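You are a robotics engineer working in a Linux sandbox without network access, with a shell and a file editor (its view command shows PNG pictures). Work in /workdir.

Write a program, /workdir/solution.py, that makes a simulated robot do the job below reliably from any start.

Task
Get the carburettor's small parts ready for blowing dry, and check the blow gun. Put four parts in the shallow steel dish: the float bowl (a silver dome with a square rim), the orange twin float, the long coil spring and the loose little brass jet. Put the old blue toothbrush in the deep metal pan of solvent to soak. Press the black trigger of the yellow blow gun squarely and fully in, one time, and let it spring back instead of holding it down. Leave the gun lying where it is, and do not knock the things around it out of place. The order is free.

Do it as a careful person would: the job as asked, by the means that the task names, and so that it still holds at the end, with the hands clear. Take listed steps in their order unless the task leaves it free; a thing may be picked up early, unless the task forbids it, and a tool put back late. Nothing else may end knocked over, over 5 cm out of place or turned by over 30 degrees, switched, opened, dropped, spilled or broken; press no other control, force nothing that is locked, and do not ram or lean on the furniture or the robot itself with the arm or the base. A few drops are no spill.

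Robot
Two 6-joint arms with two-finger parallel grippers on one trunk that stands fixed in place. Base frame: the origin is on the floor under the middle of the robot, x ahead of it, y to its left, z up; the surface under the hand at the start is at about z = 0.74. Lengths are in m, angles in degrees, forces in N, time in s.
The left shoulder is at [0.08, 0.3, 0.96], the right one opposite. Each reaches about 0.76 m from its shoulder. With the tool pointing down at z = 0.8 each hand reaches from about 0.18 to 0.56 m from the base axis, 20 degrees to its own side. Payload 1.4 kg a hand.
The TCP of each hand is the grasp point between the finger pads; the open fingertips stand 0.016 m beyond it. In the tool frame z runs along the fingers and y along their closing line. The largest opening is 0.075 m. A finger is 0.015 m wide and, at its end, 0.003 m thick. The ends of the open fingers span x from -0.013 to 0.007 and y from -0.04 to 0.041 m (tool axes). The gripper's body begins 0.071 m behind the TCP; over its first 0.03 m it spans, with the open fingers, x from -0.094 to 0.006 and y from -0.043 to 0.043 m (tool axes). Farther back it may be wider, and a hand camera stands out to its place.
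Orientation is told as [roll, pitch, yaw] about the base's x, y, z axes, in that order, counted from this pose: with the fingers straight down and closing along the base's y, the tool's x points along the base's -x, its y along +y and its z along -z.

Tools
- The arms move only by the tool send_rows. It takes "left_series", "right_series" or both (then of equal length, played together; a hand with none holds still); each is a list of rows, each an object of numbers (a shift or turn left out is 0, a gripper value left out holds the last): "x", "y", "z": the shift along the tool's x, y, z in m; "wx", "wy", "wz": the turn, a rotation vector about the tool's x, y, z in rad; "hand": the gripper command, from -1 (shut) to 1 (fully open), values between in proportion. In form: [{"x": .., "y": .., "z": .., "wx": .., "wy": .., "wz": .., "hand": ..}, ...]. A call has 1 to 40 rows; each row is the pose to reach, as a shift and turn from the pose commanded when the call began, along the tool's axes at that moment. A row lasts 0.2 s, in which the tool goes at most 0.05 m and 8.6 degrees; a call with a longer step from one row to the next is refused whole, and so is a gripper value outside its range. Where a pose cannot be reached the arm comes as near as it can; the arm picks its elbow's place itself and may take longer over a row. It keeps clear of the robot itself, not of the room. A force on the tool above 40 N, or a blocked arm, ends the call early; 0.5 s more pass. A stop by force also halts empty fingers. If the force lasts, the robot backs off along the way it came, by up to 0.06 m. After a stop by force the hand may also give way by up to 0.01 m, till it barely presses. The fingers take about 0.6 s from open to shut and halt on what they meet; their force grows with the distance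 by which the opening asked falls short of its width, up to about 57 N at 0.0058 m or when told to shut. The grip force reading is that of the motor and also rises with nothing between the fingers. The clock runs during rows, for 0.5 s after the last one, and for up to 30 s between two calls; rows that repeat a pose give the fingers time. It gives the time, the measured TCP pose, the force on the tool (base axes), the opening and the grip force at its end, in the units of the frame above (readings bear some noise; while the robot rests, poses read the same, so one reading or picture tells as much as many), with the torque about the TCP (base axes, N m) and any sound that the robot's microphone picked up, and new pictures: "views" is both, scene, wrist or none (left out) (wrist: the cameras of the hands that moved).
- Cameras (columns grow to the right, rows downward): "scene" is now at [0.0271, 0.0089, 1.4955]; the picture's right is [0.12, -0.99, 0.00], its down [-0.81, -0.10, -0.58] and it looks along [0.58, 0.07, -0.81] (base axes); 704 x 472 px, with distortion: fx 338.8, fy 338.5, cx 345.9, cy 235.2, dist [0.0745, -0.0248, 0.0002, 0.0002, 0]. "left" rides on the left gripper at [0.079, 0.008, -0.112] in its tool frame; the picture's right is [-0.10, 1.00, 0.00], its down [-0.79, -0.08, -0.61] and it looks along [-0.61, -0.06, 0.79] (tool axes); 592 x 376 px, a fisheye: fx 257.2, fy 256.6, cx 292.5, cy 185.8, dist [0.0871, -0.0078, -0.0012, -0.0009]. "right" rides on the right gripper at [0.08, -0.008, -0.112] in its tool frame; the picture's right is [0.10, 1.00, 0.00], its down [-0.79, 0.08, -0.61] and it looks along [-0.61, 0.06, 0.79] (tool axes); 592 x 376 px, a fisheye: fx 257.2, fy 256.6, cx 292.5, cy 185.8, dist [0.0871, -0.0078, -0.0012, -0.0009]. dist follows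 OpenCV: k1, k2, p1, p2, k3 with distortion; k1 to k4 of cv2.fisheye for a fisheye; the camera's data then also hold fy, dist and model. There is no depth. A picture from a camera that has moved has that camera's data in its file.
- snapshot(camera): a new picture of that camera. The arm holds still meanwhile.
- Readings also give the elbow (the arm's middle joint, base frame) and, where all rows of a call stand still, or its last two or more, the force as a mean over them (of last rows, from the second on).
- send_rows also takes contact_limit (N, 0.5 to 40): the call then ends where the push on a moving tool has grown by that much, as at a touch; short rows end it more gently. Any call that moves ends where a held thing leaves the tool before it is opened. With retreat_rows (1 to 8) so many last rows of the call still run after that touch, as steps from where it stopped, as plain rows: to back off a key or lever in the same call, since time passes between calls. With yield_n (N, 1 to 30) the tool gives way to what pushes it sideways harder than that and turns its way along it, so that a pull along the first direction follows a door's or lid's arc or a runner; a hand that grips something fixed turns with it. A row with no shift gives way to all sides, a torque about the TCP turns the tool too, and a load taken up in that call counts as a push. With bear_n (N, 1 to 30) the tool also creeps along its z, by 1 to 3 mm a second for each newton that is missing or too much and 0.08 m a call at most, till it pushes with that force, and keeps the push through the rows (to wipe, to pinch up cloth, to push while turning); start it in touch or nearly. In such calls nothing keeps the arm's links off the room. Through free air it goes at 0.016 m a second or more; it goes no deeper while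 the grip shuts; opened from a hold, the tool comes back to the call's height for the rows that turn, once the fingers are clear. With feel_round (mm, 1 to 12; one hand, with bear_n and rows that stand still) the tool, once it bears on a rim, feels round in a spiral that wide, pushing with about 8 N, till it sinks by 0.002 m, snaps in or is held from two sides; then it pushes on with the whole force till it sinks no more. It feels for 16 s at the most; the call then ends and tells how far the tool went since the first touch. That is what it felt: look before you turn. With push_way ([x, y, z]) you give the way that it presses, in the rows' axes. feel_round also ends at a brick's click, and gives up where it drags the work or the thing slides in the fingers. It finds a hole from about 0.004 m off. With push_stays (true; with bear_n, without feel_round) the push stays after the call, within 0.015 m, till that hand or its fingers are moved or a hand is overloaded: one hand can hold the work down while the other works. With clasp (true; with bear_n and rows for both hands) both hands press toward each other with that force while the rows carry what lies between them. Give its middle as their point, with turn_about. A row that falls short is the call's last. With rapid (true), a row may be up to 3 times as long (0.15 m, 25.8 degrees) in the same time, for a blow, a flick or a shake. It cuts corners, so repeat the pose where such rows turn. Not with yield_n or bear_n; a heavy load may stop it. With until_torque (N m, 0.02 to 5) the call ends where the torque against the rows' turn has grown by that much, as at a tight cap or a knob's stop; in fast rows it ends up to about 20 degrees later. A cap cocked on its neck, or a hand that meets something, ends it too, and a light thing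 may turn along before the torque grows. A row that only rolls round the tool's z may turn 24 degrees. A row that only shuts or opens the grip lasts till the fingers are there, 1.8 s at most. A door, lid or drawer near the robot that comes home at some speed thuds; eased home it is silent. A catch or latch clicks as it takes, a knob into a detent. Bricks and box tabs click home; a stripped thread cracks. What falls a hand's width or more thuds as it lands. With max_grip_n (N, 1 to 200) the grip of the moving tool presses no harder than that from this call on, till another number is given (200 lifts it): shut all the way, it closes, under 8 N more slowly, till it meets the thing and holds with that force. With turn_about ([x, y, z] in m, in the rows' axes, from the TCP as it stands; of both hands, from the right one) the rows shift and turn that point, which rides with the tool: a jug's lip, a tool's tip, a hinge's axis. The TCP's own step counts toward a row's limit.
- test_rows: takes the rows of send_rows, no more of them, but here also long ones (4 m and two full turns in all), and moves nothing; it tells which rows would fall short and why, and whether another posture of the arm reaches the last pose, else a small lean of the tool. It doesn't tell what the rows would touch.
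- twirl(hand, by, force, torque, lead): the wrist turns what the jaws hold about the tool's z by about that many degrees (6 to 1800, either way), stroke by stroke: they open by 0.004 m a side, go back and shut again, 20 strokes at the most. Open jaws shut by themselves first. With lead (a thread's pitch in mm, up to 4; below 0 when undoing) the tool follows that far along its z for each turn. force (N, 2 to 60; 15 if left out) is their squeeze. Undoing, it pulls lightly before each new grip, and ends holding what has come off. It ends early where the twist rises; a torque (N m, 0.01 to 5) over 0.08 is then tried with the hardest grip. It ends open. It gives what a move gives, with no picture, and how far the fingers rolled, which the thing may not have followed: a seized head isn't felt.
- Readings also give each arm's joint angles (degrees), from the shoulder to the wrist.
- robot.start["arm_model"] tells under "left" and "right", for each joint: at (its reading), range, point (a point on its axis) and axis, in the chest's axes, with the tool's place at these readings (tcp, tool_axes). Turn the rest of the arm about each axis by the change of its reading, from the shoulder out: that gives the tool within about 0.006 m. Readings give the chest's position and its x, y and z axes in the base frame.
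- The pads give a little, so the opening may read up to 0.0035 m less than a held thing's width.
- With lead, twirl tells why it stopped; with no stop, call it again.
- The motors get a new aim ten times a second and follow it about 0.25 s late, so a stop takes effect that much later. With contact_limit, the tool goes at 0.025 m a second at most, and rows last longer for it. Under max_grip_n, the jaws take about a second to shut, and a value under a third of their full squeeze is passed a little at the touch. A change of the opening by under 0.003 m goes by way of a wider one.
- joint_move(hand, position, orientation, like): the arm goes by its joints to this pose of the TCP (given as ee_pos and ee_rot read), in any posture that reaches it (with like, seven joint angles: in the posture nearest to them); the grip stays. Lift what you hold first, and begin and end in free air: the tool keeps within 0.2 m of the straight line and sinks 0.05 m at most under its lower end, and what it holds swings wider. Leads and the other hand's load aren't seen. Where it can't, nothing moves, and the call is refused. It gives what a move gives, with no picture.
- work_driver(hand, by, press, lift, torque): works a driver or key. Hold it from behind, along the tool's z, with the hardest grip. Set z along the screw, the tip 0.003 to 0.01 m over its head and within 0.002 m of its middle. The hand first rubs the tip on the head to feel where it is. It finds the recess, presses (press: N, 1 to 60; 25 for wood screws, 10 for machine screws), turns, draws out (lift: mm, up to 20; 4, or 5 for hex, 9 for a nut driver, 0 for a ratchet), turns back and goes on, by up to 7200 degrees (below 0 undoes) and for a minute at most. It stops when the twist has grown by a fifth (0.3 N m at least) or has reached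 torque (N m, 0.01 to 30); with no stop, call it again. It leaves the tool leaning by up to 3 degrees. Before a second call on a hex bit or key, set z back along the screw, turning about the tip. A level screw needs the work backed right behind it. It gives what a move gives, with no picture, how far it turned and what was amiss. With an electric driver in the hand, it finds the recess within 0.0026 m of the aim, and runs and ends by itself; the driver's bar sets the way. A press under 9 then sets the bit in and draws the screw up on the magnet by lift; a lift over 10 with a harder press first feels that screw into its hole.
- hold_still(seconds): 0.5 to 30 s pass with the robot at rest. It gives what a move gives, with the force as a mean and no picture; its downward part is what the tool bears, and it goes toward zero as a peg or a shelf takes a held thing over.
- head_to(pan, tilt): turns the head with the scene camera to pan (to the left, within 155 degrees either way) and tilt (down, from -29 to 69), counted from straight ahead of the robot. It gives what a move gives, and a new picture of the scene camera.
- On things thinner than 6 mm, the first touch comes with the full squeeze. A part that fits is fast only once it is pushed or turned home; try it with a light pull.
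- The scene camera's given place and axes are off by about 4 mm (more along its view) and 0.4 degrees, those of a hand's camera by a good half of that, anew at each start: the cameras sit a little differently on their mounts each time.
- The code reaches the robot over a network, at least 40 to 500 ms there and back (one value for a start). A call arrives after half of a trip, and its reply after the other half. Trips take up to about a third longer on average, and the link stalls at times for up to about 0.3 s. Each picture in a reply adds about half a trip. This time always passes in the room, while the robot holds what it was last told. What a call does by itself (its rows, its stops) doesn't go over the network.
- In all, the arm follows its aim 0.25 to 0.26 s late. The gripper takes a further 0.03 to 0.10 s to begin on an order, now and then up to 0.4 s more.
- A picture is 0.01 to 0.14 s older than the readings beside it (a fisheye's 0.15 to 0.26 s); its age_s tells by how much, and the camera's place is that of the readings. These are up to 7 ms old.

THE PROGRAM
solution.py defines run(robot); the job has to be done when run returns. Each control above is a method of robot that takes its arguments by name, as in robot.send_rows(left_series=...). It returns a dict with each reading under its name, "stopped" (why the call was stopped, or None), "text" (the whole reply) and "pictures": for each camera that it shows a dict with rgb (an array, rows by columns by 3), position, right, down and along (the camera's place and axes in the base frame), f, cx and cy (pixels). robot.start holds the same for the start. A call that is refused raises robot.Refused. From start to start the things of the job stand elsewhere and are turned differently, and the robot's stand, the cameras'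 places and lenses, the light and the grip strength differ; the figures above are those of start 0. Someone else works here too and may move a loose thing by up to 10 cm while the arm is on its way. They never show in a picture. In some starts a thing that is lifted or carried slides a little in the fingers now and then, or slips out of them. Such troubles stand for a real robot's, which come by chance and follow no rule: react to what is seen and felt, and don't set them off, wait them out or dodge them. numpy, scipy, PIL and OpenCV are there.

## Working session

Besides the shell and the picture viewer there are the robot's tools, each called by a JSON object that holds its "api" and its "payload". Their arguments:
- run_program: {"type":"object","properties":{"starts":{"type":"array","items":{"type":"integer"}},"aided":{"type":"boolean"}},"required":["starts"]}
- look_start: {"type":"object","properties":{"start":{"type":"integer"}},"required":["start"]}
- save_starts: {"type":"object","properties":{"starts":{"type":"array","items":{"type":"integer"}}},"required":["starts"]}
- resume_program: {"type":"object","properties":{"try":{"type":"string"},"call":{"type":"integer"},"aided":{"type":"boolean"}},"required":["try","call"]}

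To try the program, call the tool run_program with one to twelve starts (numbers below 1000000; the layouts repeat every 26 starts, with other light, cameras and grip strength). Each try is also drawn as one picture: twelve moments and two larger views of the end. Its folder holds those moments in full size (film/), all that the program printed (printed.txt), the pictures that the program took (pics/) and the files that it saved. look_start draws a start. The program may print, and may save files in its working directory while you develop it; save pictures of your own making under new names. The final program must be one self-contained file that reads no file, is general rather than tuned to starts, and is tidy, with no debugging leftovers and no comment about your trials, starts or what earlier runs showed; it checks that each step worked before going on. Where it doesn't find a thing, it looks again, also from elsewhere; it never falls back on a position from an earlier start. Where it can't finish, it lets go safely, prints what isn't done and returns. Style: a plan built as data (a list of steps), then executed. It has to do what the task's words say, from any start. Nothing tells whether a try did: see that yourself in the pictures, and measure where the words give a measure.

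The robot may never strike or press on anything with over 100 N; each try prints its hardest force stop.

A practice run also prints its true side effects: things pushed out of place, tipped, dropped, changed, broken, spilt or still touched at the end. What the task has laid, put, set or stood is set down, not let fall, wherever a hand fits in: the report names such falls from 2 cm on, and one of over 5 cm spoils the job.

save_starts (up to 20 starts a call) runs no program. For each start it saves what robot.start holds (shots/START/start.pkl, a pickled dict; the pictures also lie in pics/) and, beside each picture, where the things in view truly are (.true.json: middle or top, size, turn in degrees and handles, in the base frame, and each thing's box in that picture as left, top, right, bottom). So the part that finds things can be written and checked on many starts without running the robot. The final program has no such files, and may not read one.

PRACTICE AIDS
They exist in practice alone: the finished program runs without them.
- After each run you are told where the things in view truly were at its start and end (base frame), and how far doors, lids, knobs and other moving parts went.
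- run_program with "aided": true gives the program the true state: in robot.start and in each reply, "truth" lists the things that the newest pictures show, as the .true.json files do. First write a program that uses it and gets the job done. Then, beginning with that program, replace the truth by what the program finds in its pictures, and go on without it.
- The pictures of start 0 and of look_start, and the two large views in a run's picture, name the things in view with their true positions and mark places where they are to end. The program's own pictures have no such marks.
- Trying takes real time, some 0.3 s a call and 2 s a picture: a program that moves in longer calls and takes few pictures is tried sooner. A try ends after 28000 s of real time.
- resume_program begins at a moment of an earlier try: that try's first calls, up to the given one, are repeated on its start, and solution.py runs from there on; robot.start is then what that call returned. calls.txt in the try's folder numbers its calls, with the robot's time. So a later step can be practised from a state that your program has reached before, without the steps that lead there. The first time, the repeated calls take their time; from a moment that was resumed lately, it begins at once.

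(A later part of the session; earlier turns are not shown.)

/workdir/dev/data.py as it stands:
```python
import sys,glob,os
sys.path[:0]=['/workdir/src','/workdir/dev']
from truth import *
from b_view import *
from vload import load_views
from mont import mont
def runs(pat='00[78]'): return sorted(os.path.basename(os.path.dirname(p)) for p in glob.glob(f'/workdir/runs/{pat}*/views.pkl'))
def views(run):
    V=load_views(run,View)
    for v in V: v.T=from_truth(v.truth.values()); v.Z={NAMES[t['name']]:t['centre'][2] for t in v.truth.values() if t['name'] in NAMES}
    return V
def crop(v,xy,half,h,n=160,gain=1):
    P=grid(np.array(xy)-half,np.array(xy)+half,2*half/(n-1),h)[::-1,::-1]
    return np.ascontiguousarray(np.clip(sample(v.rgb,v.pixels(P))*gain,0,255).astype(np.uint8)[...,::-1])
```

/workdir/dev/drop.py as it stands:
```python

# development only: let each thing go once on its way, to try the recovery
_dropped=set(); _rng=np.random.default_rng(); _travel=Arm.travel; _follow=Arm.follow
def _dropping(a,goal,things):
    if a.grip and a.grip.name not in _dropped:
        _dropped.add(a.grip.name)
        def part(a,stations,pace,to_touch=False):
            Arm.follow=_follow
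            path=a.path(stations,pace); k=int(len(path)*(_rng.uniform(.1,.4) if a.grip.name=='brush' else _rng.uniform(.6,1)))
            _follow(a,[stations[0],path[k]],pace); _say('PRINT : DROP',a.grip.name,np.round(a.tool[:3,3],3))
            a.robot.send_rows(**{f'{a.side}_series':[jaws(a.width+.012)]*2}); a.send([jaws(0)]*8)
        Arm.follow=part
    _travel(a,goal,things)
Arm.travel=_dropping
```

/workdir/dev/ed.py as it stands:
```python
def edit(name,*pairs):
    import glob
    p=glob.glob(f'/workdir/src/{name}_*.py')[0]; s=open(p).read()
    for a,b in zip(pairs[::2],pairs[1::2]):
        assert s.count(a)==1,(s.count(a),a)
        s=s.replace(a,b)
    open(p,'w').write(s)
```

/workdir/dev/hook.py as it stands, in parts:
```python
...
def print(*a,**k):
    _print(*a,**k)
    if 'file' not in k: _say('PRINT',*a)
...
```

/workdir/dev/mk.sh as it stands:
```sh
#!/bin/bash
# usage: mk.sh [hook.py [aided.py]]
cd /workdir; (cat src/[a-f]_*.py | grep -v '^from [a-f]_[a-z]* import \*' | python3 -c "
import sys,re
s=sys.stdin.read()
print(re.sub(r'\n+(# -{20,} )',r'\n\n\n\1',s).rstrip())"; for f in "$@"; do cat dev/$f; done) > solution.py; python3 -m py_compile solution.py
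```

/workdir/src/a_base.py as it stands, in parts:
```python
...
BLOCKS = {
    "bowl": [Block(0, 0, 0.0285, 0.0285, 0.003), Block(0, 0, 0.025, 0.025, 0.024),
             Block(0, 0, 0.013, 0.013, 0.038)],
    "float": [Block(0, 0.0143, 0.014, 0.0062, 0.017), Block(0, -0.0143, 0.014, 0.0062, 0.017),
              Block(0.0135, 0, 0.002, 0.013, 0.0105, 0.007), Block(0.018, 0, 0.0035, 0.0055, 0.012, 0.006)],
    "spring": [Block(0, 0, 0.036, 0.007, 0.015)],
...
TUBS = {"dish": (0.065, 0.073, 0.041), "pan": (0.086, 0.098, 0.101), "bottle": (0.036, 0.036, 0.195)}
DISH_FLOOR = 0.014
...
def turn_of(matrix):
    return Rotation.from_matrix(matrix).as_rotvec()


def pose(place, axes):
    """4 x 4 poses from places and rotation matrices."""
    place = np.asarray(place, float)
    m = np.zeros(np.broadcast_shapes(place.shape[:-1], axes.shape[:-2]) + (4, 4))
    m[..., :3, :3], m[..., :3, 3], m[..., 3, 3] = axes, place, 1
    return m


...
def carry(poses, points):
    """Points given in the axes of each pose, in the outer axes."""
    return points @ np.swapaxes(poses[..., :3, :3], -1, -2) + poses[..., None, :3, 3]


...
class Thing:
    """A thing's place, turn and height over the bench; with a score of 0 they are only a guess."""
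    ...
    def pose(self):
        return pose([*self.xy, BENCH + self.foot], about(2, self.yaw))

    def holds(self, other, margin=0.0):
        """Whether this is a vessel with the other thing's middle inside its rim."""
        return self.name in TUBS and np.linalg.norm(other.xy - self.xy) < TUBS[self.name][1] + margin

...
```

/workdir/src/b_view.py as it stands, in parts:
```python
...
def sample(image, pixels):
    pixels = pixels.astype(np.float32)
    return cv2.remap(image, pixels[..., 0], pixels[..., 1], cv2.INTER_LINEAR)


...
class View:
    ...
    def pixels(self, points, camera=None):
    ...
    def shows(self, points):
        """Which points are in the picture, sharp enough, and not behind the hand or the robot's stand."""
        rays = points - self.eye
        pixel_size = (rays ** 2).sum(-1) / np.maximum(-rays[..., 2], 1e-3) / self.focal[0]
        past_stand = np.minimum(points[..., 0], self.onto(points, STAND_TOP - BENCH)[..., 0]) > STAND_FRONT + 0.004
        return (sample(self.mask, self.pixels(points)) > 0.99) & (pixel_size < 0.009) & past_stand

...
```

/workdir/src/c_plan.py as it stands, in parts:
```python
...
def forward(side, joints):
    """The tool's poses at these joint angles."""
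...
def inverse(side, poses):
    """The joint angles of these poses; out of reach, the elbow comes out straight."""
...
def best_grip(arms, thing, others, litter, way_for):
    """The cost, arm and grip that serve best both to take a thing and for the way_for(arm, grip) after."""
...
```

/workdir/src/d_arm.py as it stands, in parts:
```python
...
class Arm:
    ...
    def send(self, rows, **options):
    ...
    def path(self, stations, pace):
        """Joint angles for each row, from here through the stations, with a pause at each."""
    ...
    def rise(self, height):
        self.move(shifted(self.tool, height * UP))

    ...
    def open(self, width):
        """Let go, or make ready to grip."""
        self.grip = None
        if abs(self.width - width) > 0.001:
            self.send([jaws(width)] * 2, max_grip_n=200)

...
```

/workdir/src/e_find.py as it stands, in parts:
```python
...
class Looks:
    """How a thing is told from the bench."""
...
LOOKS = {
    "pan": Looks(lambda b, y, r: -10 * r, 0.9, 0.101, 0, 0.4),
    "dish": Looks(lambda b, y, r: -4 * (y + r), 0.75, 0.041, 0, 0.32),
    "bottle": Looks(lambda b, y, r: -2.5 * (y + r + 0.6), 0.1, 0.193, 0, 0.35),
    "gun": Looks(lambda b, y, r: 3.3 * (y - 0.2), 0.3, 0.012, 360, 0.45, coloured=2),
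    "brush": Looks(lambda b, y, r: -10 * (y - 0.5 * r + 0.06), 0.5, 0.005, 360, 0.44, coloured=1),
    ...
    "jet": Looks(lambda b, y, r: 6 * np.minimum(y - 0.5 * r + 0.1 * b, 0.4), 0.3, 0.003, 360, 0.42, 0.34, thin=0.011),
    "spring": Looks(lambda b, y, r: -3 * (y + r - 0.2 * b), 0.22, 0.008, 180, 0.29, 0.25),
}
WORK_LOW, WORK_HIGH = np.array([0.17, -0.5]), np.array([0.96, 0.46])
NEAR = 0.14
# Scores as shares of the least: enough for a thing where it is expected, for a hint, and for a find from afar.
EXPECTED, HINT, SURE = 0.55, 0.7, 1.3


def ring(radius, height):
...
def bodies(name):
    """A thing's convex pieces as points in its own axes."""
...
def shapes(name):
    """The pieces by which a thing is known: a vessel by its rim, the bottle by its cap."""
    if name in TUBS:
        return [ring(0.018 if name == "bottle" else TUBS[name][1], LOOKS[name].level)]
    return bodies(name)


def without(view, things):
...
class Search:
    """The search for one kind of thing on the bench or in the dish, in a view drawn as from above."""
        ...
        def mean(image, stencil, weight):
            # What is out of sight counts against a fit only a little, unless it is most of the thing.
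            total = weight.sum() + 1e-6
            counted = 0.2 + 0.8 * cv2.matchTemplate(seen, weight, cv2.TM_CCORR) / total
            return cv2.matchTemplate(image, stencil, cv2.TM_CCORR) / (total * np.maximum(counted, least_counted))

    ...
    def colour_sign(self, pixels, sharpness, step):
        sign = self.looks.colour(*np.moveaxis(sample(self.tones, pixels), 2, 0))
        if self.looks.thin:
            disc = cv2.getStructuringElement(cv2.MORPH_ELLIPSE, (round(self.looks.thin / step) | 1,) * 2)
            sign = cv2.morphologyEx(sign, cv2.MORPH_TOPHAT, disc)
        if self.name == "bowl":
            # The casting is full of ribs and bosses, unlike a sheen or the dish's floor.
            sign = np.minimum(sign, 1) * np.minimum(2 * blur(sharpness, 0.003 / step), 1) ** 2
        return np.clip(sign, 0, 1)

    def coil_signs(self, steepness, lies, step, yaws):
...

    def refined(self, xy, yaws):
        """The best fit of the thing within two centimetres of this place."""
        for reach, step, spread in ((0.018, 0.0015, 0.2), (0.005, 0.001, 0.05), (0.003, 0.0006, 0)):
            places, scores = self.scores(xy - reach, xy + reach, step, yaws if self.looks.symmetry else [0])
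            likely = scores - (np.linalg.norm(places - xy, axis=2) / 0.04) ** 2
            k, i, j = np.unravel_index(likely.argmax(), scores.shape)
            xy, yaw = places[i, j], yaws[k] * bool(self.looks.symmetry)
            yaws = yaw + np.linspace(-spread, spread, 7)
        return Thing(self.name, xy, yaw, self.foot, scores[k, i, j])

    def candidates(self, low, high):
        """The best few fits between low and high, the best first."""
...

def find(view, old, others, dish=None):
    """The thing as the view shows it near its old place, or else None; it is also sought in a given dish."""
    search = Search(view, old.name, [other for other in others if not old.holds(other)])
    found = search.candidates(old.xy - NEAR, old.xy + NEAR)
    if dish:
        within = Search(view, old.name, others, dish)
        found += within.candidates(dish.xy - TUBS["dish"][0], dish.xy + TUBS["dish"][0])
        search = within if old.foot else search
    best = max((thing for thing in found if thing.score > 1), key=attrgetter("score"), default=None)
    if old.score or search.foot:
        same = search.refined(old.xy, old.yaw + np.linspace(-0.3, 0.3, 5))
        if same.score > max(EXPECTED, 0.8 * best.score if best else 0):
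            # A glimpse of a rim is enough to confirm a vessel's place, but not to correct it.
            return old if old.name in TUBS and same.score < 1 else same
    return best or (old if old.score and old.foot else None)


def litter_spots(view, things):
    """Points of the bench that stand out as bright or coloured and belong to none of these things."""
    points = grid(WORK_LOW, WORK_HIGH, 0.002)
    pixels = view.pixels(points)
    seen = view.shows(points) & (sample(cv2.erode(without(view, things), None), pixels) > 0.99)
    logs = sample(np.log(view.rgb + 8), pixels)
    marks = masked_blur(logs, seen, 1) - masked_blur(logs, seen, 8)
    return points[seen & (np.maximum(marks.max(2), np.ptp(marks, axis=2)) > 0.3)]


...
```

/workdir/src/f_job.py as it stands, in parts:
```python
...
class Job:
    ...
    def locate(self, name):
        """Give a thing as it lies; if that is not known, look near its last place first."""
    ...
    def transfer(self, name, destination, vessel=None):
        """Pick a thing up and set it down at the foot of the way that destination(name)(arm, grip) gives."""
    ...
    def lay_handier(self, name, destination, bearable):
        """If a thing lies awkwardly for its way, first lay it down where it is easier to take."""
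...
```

```bash
cd /workdir/dev; export OMP_NUM_THREADS=1 OPENBLAS_NUM_THREADS=1; cat ed.py; cat > /tmp/e.py <<'E'
import sys; sys.path.insert(0,'/workdir/dev')
from ed import edit
edit('e',
'''    "spring": Looks(lambda b, y, r: -3 * (y + r - 0.2 * b), 0.22, 0.008, 180, 0.29, 0.25),
}
''','''    "spring": Looks(lambda b, y, r: -3 * (y + r - 0.2 * b), 0.22, 0.008, 180, 0.29, 0.25),
    "hollow": Looks(lambda b, y, r: 0.7 * b - 2 * y - 2 * r, 0.3, 0.032, 360, 0.42, 0.42),
}
NAMES = ("pan", "dish", "bottle", "gun", "brush", "bowl", "float", "jet", "spring")
# A bowl that has turned over rests aslant and is known by its hollow, which has these corners.
HOLLOW = np.array([[-0.0244, -0.0172, 0.0354], [-0.022, 0.0252, 0.0212], [0.0204, 0.0252, 0.0285],
                   [0.0179, -0.0172, 0.0432]])
''',
'''    return bodies(name)

''','''    return [HOLLOW] if name == "hollow" else bodies(name)

''',
'''        return np.clip(sign, 0, 1)
''','''        return np.clip(sign, 0, 1) * (-1 if self.name == "hollow" else 1)
''',
'''    def refined(self, xy, yaws):''','''    def can_see(self, thing):
        """Whether nothing hides much of the thing."""
        points = carry(thing.pose[None], np.vstack(self.pieces))
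        return (self.view.shows(points) * sample(self.free, self.view.pixels(points))).mean() > 0.6

    def refined(self, xy, yaws):''',
)
s=open('/workdir/src/e_find.py').read()
a=s.index('def find(view'); b=s.index('def litter_spots')
s=s[:a]+'''def find(view, old, others, dish=None):
    """The thing as the view shows it near its old place, or else None; it is also sought in a given dish."""
    others = [other for other in others if not old.holds(other)]
    best = same = replace(old, score=0)
    hidden = True
    for form, vessel in product(("bowl", "hollow") if old.name == "bowl" else (old.name,), (None, dish)[:1 + bool(dish)]):
        search = Search(view, form, others, vessel)
        middle, reach = (dish.xy, TUBS["dish"][0]) if vessel else (old.xy, NEAR)
        best = max([best, *search.candidates(middle - reach, middle + reach)], key=attrgetter("score"))
        if search.foot == old.foot and (old.score or old.foot):
            same = max(same, search.refined(old.xy, old.yaw + np.linspace(-0.3, 0.3, 5)), key=attrgetter("score"))
            hidden = hidden and not search.can_see(old)
    if best.score > max(1, same.score / 0.8):
        return replace(best, name=old.name)
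    if same.score > EXPECTED:
        # A glimpse is enough to confirm a known place, but not to correct it.
        glimpse = same.score < 1 and (hidden or old.foot or old.name in TUBS)
        return old if old.score and glimpse else replace(same, name=old.name)
    return old if old.score and old.name in BLOCKS and (hidden or old.foot) else None


'''+s[b:]
open('/workdir/src/e_find.py','w').write(s)
E
python3 /tmp/e.py; cat > u3.py <<'E'
from data import *
from e_find import *
for run,ks in (('015_start6',[20,21,22,23,24,26,29,30,31]),('015_start3',[18,19,20,22,23,24,25,26,39,40])):
    V=views(run)
    for k in ks:
        v=V[k]
        if not hasattr(v,'finds'): continue
        old,oth,d,r=v.finds[0]; oth=[Thing(**o) for o in oth if o['name']!='bowl']; dish=[o for o in oth if o.name=='dish'][0]
        t=v.T['bowl']; out=[]
        for ves in (None,dish):
            c=Search(v,'hollow',oth,ves).candidates(*((dish.xy-.065,dish.xy+.065) if ves else (t.xy-NEAR,t.xy+NEAR)))
            out.append([(round(float(x.score),2),*np.round((x.xy-t.xy)*1000).astype(int).tolist(),int(np.degrees(x.yaw))) for x in c[:2]])
        print(run,k,round(v.Z['bowl'],3),*out)
E
python3 u3.py
```

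```text
def edit(name,*pairs):
    import glob
    p=glob.glob(f'/workdir/src/{name}_*.py')[0]; s=open(p).read()
    for a,b in zip(pairs[::2],pairs[1::2]):
        assert s.count(a)==1,(s.count(a),a)
        s=s.replace(a,b)
    open(p,'w').write(s)
015_start6 20 0.755 [(1.54, -5, 6, -2), (0.8, -54, 7, -3)] [(0.76, 93, 94, 150), (0.71, 109, 159, 301)]
015_start6 21 0.755 [(1.28, -6, 6, -3), (0.56, 131, 13, 259)] [(0.7, 52, 133, 339), (0.65, 1, 79, 306)]
015_start6 22 0.755 [(1.12, -6, 6, -3), (0.4, 46, 11, -1)] [(0.62, 39, 146, 337), (0.61, 65, 99, 169)]
015_start6 23 0.755 [(1.03, -6, 6, -4), (0.61, 125, -62, 267)] [(0.79, 59, 109, 180), (0.58, 6, 157, 135)]
015_start6 24 0.755 [(1.03, -6, 7, -2), (0.58, 121, -65, 269)] [(0.33, 21, 103, 341)]
015_start6 26 0.769 [(0.59, 72, -114, 160), (0.31, -57, -84, 58)] [(1.64, -5, 5, 30), (0.59, 13, -45, 287)]
015_start6 29 0.769 [(0.36, 55, -118, 250), (0.31, -8, -107, -2)] [(1.56, -6, 4, 29), (0.73, -74, -27, 207)]
015_start6 30 0.769 [(0.47, -85, -50, 121), (0.33, 56, -128, 342)] [(1.4, -6, 5, 29), (0.57, -61, -62, 129)]
015_start6 31 0.769 [(0.4, 87, -123, 162), (0.29, 39, -140, 336)] [(1.46, -7, 5, 29), (0.75, 12, -74, 34)]
015_start3 18 0.769 [(0.33, 13, -91, 18), (0.29, -92, -66, 314)] [(1.26, -9, -2, 232), (0.51, 22, -39, 235)]
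015_start3 19 0.769 [(0.37, 43, -112, 254), (0.26, -108, -38, 30)] [(1.28, -1, 8, 148), (0.74, 38, -26, 163)]
015_start3 20 0.769 [(0.51, 50, -106, 238), (0.28, -48, -83, 164)] [(1.5, -1, 7, 148), (0.73, -61, 63, 300)]
015_start3 22 0.769 [(0.37, 42, -129, 342), (0.29, -57, 126, 268)] [(1.21, -1, 8, 148), (0.75, -78, 18, 53)]
015_start3 23 0.769 [] [(0.19, -66, -26, 284), (0.16, -88, -53, 306)]
015_start3 24 0.769 [(0.51, 65, -97, 152), (0.47, 31, -82, 241)] []
015_start3 25 0.769 [(0.23, -107, -34, 116), (0.2, -16, -48, 1)] [(1.07, -14, -13, 151), (0.48, -25, 54, 343)]
015_start3 26 0.769 [(0.57, 75, -96, 153), (0.45, 17, -125, 150)] [(1.45, 0, 6, 148), (1.12, -28, 38, 294)]
015_start3 39 0.769 [(0.34, 14, -91, 18), (0.32, -115, -29, 208)] [(1.22, -10, 0, 243), (0.5, 22, -40, 235)]
015_start3 40 0.769 [(0.37, 43, -111, 252), (0.29, -108, -37, 31)] [(1.29, -1, 8, 148), (0.77, 38, -26, 162)]
```

```bash
cd /workdir/dev; export OMP_NUM_THREADS=1 OPENBLAS_NUM_THREADS=1; cat > u4.py <<'E'
from data import *
from e_find import *
from multiprocessing import Pool
def one(run):
    out=[]
    for v in views(run):
        for old,oth,d,r in getattr(v,'finds',[]):
            if old['name']!='bowl' or not r: continue
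            old=Thing(**old); oth=[Thing(**o) for o in oth]; dish=[o for o in oth if o.name=='dish'][0]; r=Thing(**r)
            sc=[]
            for ves in (None,dish):
                S=Search(v,'hollow',oth,ves)
                c=S.candidates(*((dish.xy-.065,dish.xy+.065) if ves else (old.xy-NEAR,old.xy+NEAR)))
                sc.append(c[0].score if c else 0)
                if S.foot==old.foot: same=S.refined(old.xy,old.yaw+np.linspace(-.3,.3,5)).score
            out.append((run,v.k,old.foot,r.score,*sc,same))
    return out
if __name__=='__main__':
    R=sum(Pool(2).map(one,runs('01[034]')),[])
    A=np.array([r[2:] for r in R])
    for f in (0,DISH_FLOOR):
        B=A[A[:,0]==f]; print(f,len(B)); print(np.round(np.percentile(B[:,1:],[0,10,50,90,100],axis=0),2)); print('same wins',(B[:,4]>B[:,1]).sum())
    for r in R:
        if max(r[4:6])>.9 or r[6]>r[3]: print(r[:3],np.round(r[3:],2))
E
time python3 u4.py
```

```text
0 85
[[ 1.03  0.35  0.   -0.19]
 [ 1.32  0.44  0.   -0.04]
 [ 1.56  0.56  0.57  0.09]
 [ 1.83  0.66  0.75  0.28]
 [ 2.03  0.79  0.91  0.41]]
same wins 0
0.014 32
[[1.15 0.36 0.56 0.18]
 [1.33 0.47 0.66 0.28]
 [1.59 0.56 0.71 0.39]
 [1.87 0.63 0.78 0.54]
 [2.07 0.71 0.8  0.6 ]]
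same wins 0
('013_start128', 13, 0.0) [1.46 0.49 0.91 0.4 ]
real	2m3.422s
user	3m40.632s
sys	0m1.311s
```

```bash
cd /workdir/dev; export OMP_NUM_THREADS=1 OPENBLAS_NUM_THREADS=1; cat > /tmp/e.py <<'E'
import sys; sys.path.insert(0,'/workdir/dev')
from ed import edit
edit('d',
'''    def send(self, rows, **options):
        self.reply = self.robot.send_rows(**{f"{self.side}_series": rows}, **options)
        stopped = self.reply["stopped"]
        if stopped or ("x" in rows[-1] and "out of reach" in self.reply["text"]):
            self.command, self.lead, self.amiss = self.reading, np.zeros(6), np.zeros(6)
''','''    def send(self, rows, goal=None, **options):
        """Send rows, which lead to the goal if they move the arm, and check the stop and the load."""
        self.reply = self.robot.send_rows(**{f"{self.side}_series": rows}, **options)
        stopped = self.reply["stopped"]
        if stopped or (goal is not None and "out of reach" in self.reply["text"]):
            self.command, self.lead, self.amiss = self.reading, np.zeros(6), np.zeros(6)
        elif goal is not None:
            self.command = goal
''',
'''        """Joint angles for each row, from here through the stations, with a pause at each."""
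        rows = [self.joints]
        for station in stations:''','''        """Joint angles for each row, from the first station through the others, with a pause at each."""
        rows = [stations[0]]
        for station in stations[1:]:''',
'''        path = self.path(stations, pace)
''','''        path = self.path([self.joints, *stations], pace)
''',
'''            commands.append(forward(self.side, joints + self.lead + self.amiss))
        for k in range(0, len(commands), 40):
            steps = np.linalg.inv(self.command) @ commands[k:k + 40]
            self.command = commands[k:k + 40][-1]
            self.send([dict(zip(("x", "y", "z", "wx", "wy", "wz"), row.tolist()))
                       for row in np.hstack([steps[:, :3, 3], turn_of(steps[:, :3, :3])])])
''','''            commands.append(joints + self.lead + self.amiss)
        # If the arm was held back, its last command lies more than a row away.
        catching_up = self.path([inverse(self.side, self.command), commands[0]], 1)[1:-2]
        poses = forward(self.side, np.vstack([catching_up, commands]))
        for some in np.split(poses, range(40, len(poses), 40)):
            steps = np.linalg.inv(self.command) @ some
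            rows = np.hstack([steps[:, :3, 3], turn_of(steps[:, :3, :3])]).tolist()
            self.send([dict(zip(("x", "y", "z", "wx", "wy", "wz"), row)) for row in rows], some[-1])
''',
'''self.path(stations, 0.3))''','''self.path([first, *stations], 0.3))''')
edit('f',
'for name in LOOKS:','for name in NAMES:',
'self.oddly_gripped, self.set_down_gently = set(), set()','self.oddly_gripped, self.not_set_down = set(), set()',
'''        self.set_down_gently.discard(name)
''','',
'''            arm.rise(0.04)
''','''            self.not_set_down.add(name)
            arm.rise(0.04)
''',
'self.set_down_gently.add(grip.name)','self.not_set_down.discard(grip.name)',
'''        """Put a thing in a vessel, and see that it lies there. A part that fell into the dish is set down anew."""
        destination, bearable = {"dish": (self.into_dish, 18), "pan": (self.into_pan, 6)}[vessel]
        inside = self.locate(vessel).holds(self.locate(name))
        if not inside or (vessel == "dish" and name not in self.set_down_gently):
            self.lay_handier(name, destination, bearable)
            self.transfer(name, destination, vessel)
        if not self.locate(vessel).holds(self.locate(name)):
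''','''        """Put a thing in a vessel, and see that it lies there."""
        destination, bearable = {"dish": (self.into_dish, 18), "pan": (self.into_pan, 6)}[vessel]
        if not self.lies_in(name, vessel):
            self.lay_handier(name, destination, bearable)
            self.transfer(name, destination, vessel)
        elif vessel == "dish" and name in self.not_set_down:
            # A part that slipped into the dish gets its proper place, if it is plain to see and safe to take.
            self.not_set_down.discard(name)
            if self.things[name].score > 1 and self.best_grip(name, destination)[0] < bearable:
                self.transfer(name, destination, vessel)
        if not self.lies_in(name, vessel):
''',
'''    def note(self, new):''','''    def lies_in(self, name, vessel):
        return self.locate(vessel).holds(self.locate(name))

    def note(self, new):''')
E
python3 /tmp/e.py; sed -i 's/path=a.path(stations,pace)/path=a.path([a.joints,*stations],pace)/' drop.py; cat > u5.py <<'E'
from data import *
from e_find import *
from multiprocessing import Pool
def one(run):
    out=[]
    for v in views(run):
        for old,oth,d,r in getattr(v,'finds',[]):
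            old=Thing(**old); oth=[Thing(**o) for o in oth]; dish=([o for o in oth if o.name=='dish']+[None])[0]; r=r and Thing(**r)
            n=find(v,old,oth,dish if d else None)
            if bool(n)!=bool(r) or n and (np.linalg.norm(n.xy-r.xy)>.001 or abs(n.score-r.score)>.05):
                print(run,v.k,old.name,old.foot,round(old.score,2),r and (np.round((r.xy-old.xy)*1000),round(r.score,2)),'->',n and (np.round((n.xy-old.xy)*1000),round(n.score,2)),flush=True)
if __name__=='__main__': Pool(2).map(one,runs(sys.argv[1]))
E
time python3 u5.py 014; python3 u5.py 015_start10 | head -30
```

```text
015_start10 29 float 0.0 1.46 None -> (array([0., 0.]), np.float32(1.46))
015_start10 31 float 0.0 1.46 None -> (array([0., 0.]), np.float32(1.46))
015_start10 33 float 0.0 1.43 None -> (array([0., 0.]), np.float32(1.43))
015_start10 35 float 0.0 1.42 None -> (array([0., 0.]), np.float32(1.42))
015_start10 45 jet 0.0 1.4 None -> (array([0., 0.]), np.float32(1.4))
015_start10 48 jet 0.0 1.42 None -> (array([0., 0.]), np.float32(1.42))
015_start10 51 jet 0.0 1.47 None -> (array([0., 0.]), np.float32(1.47))
015_start10 54 jet 0.0 1.39 None -> (array([0., 0.]), np.float32(1.39))
015_start10 57 jet 0.0 1.4 None -> (array([0., 0.]), np.float32(1.4))
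015_start10 60 jet 0.0 1.46 None -> (array([0., 0.]), np.float32(1.46))
real	3m0.190s
user	5m33.925s
sys	0m2.774s
```

```bash
cd /workdir; dev/mk.sh hook.py; cp solution.py tmp/sol_016.py; awk 'length>120{print FILENAME": "FNR": "length}' src/*.py
```

```text
src/c_plan.py: 180: 122
src/c_plan.py: 225: 121
src/c_plan.py: 251: 122
src/e_find.py: 209: 122
```

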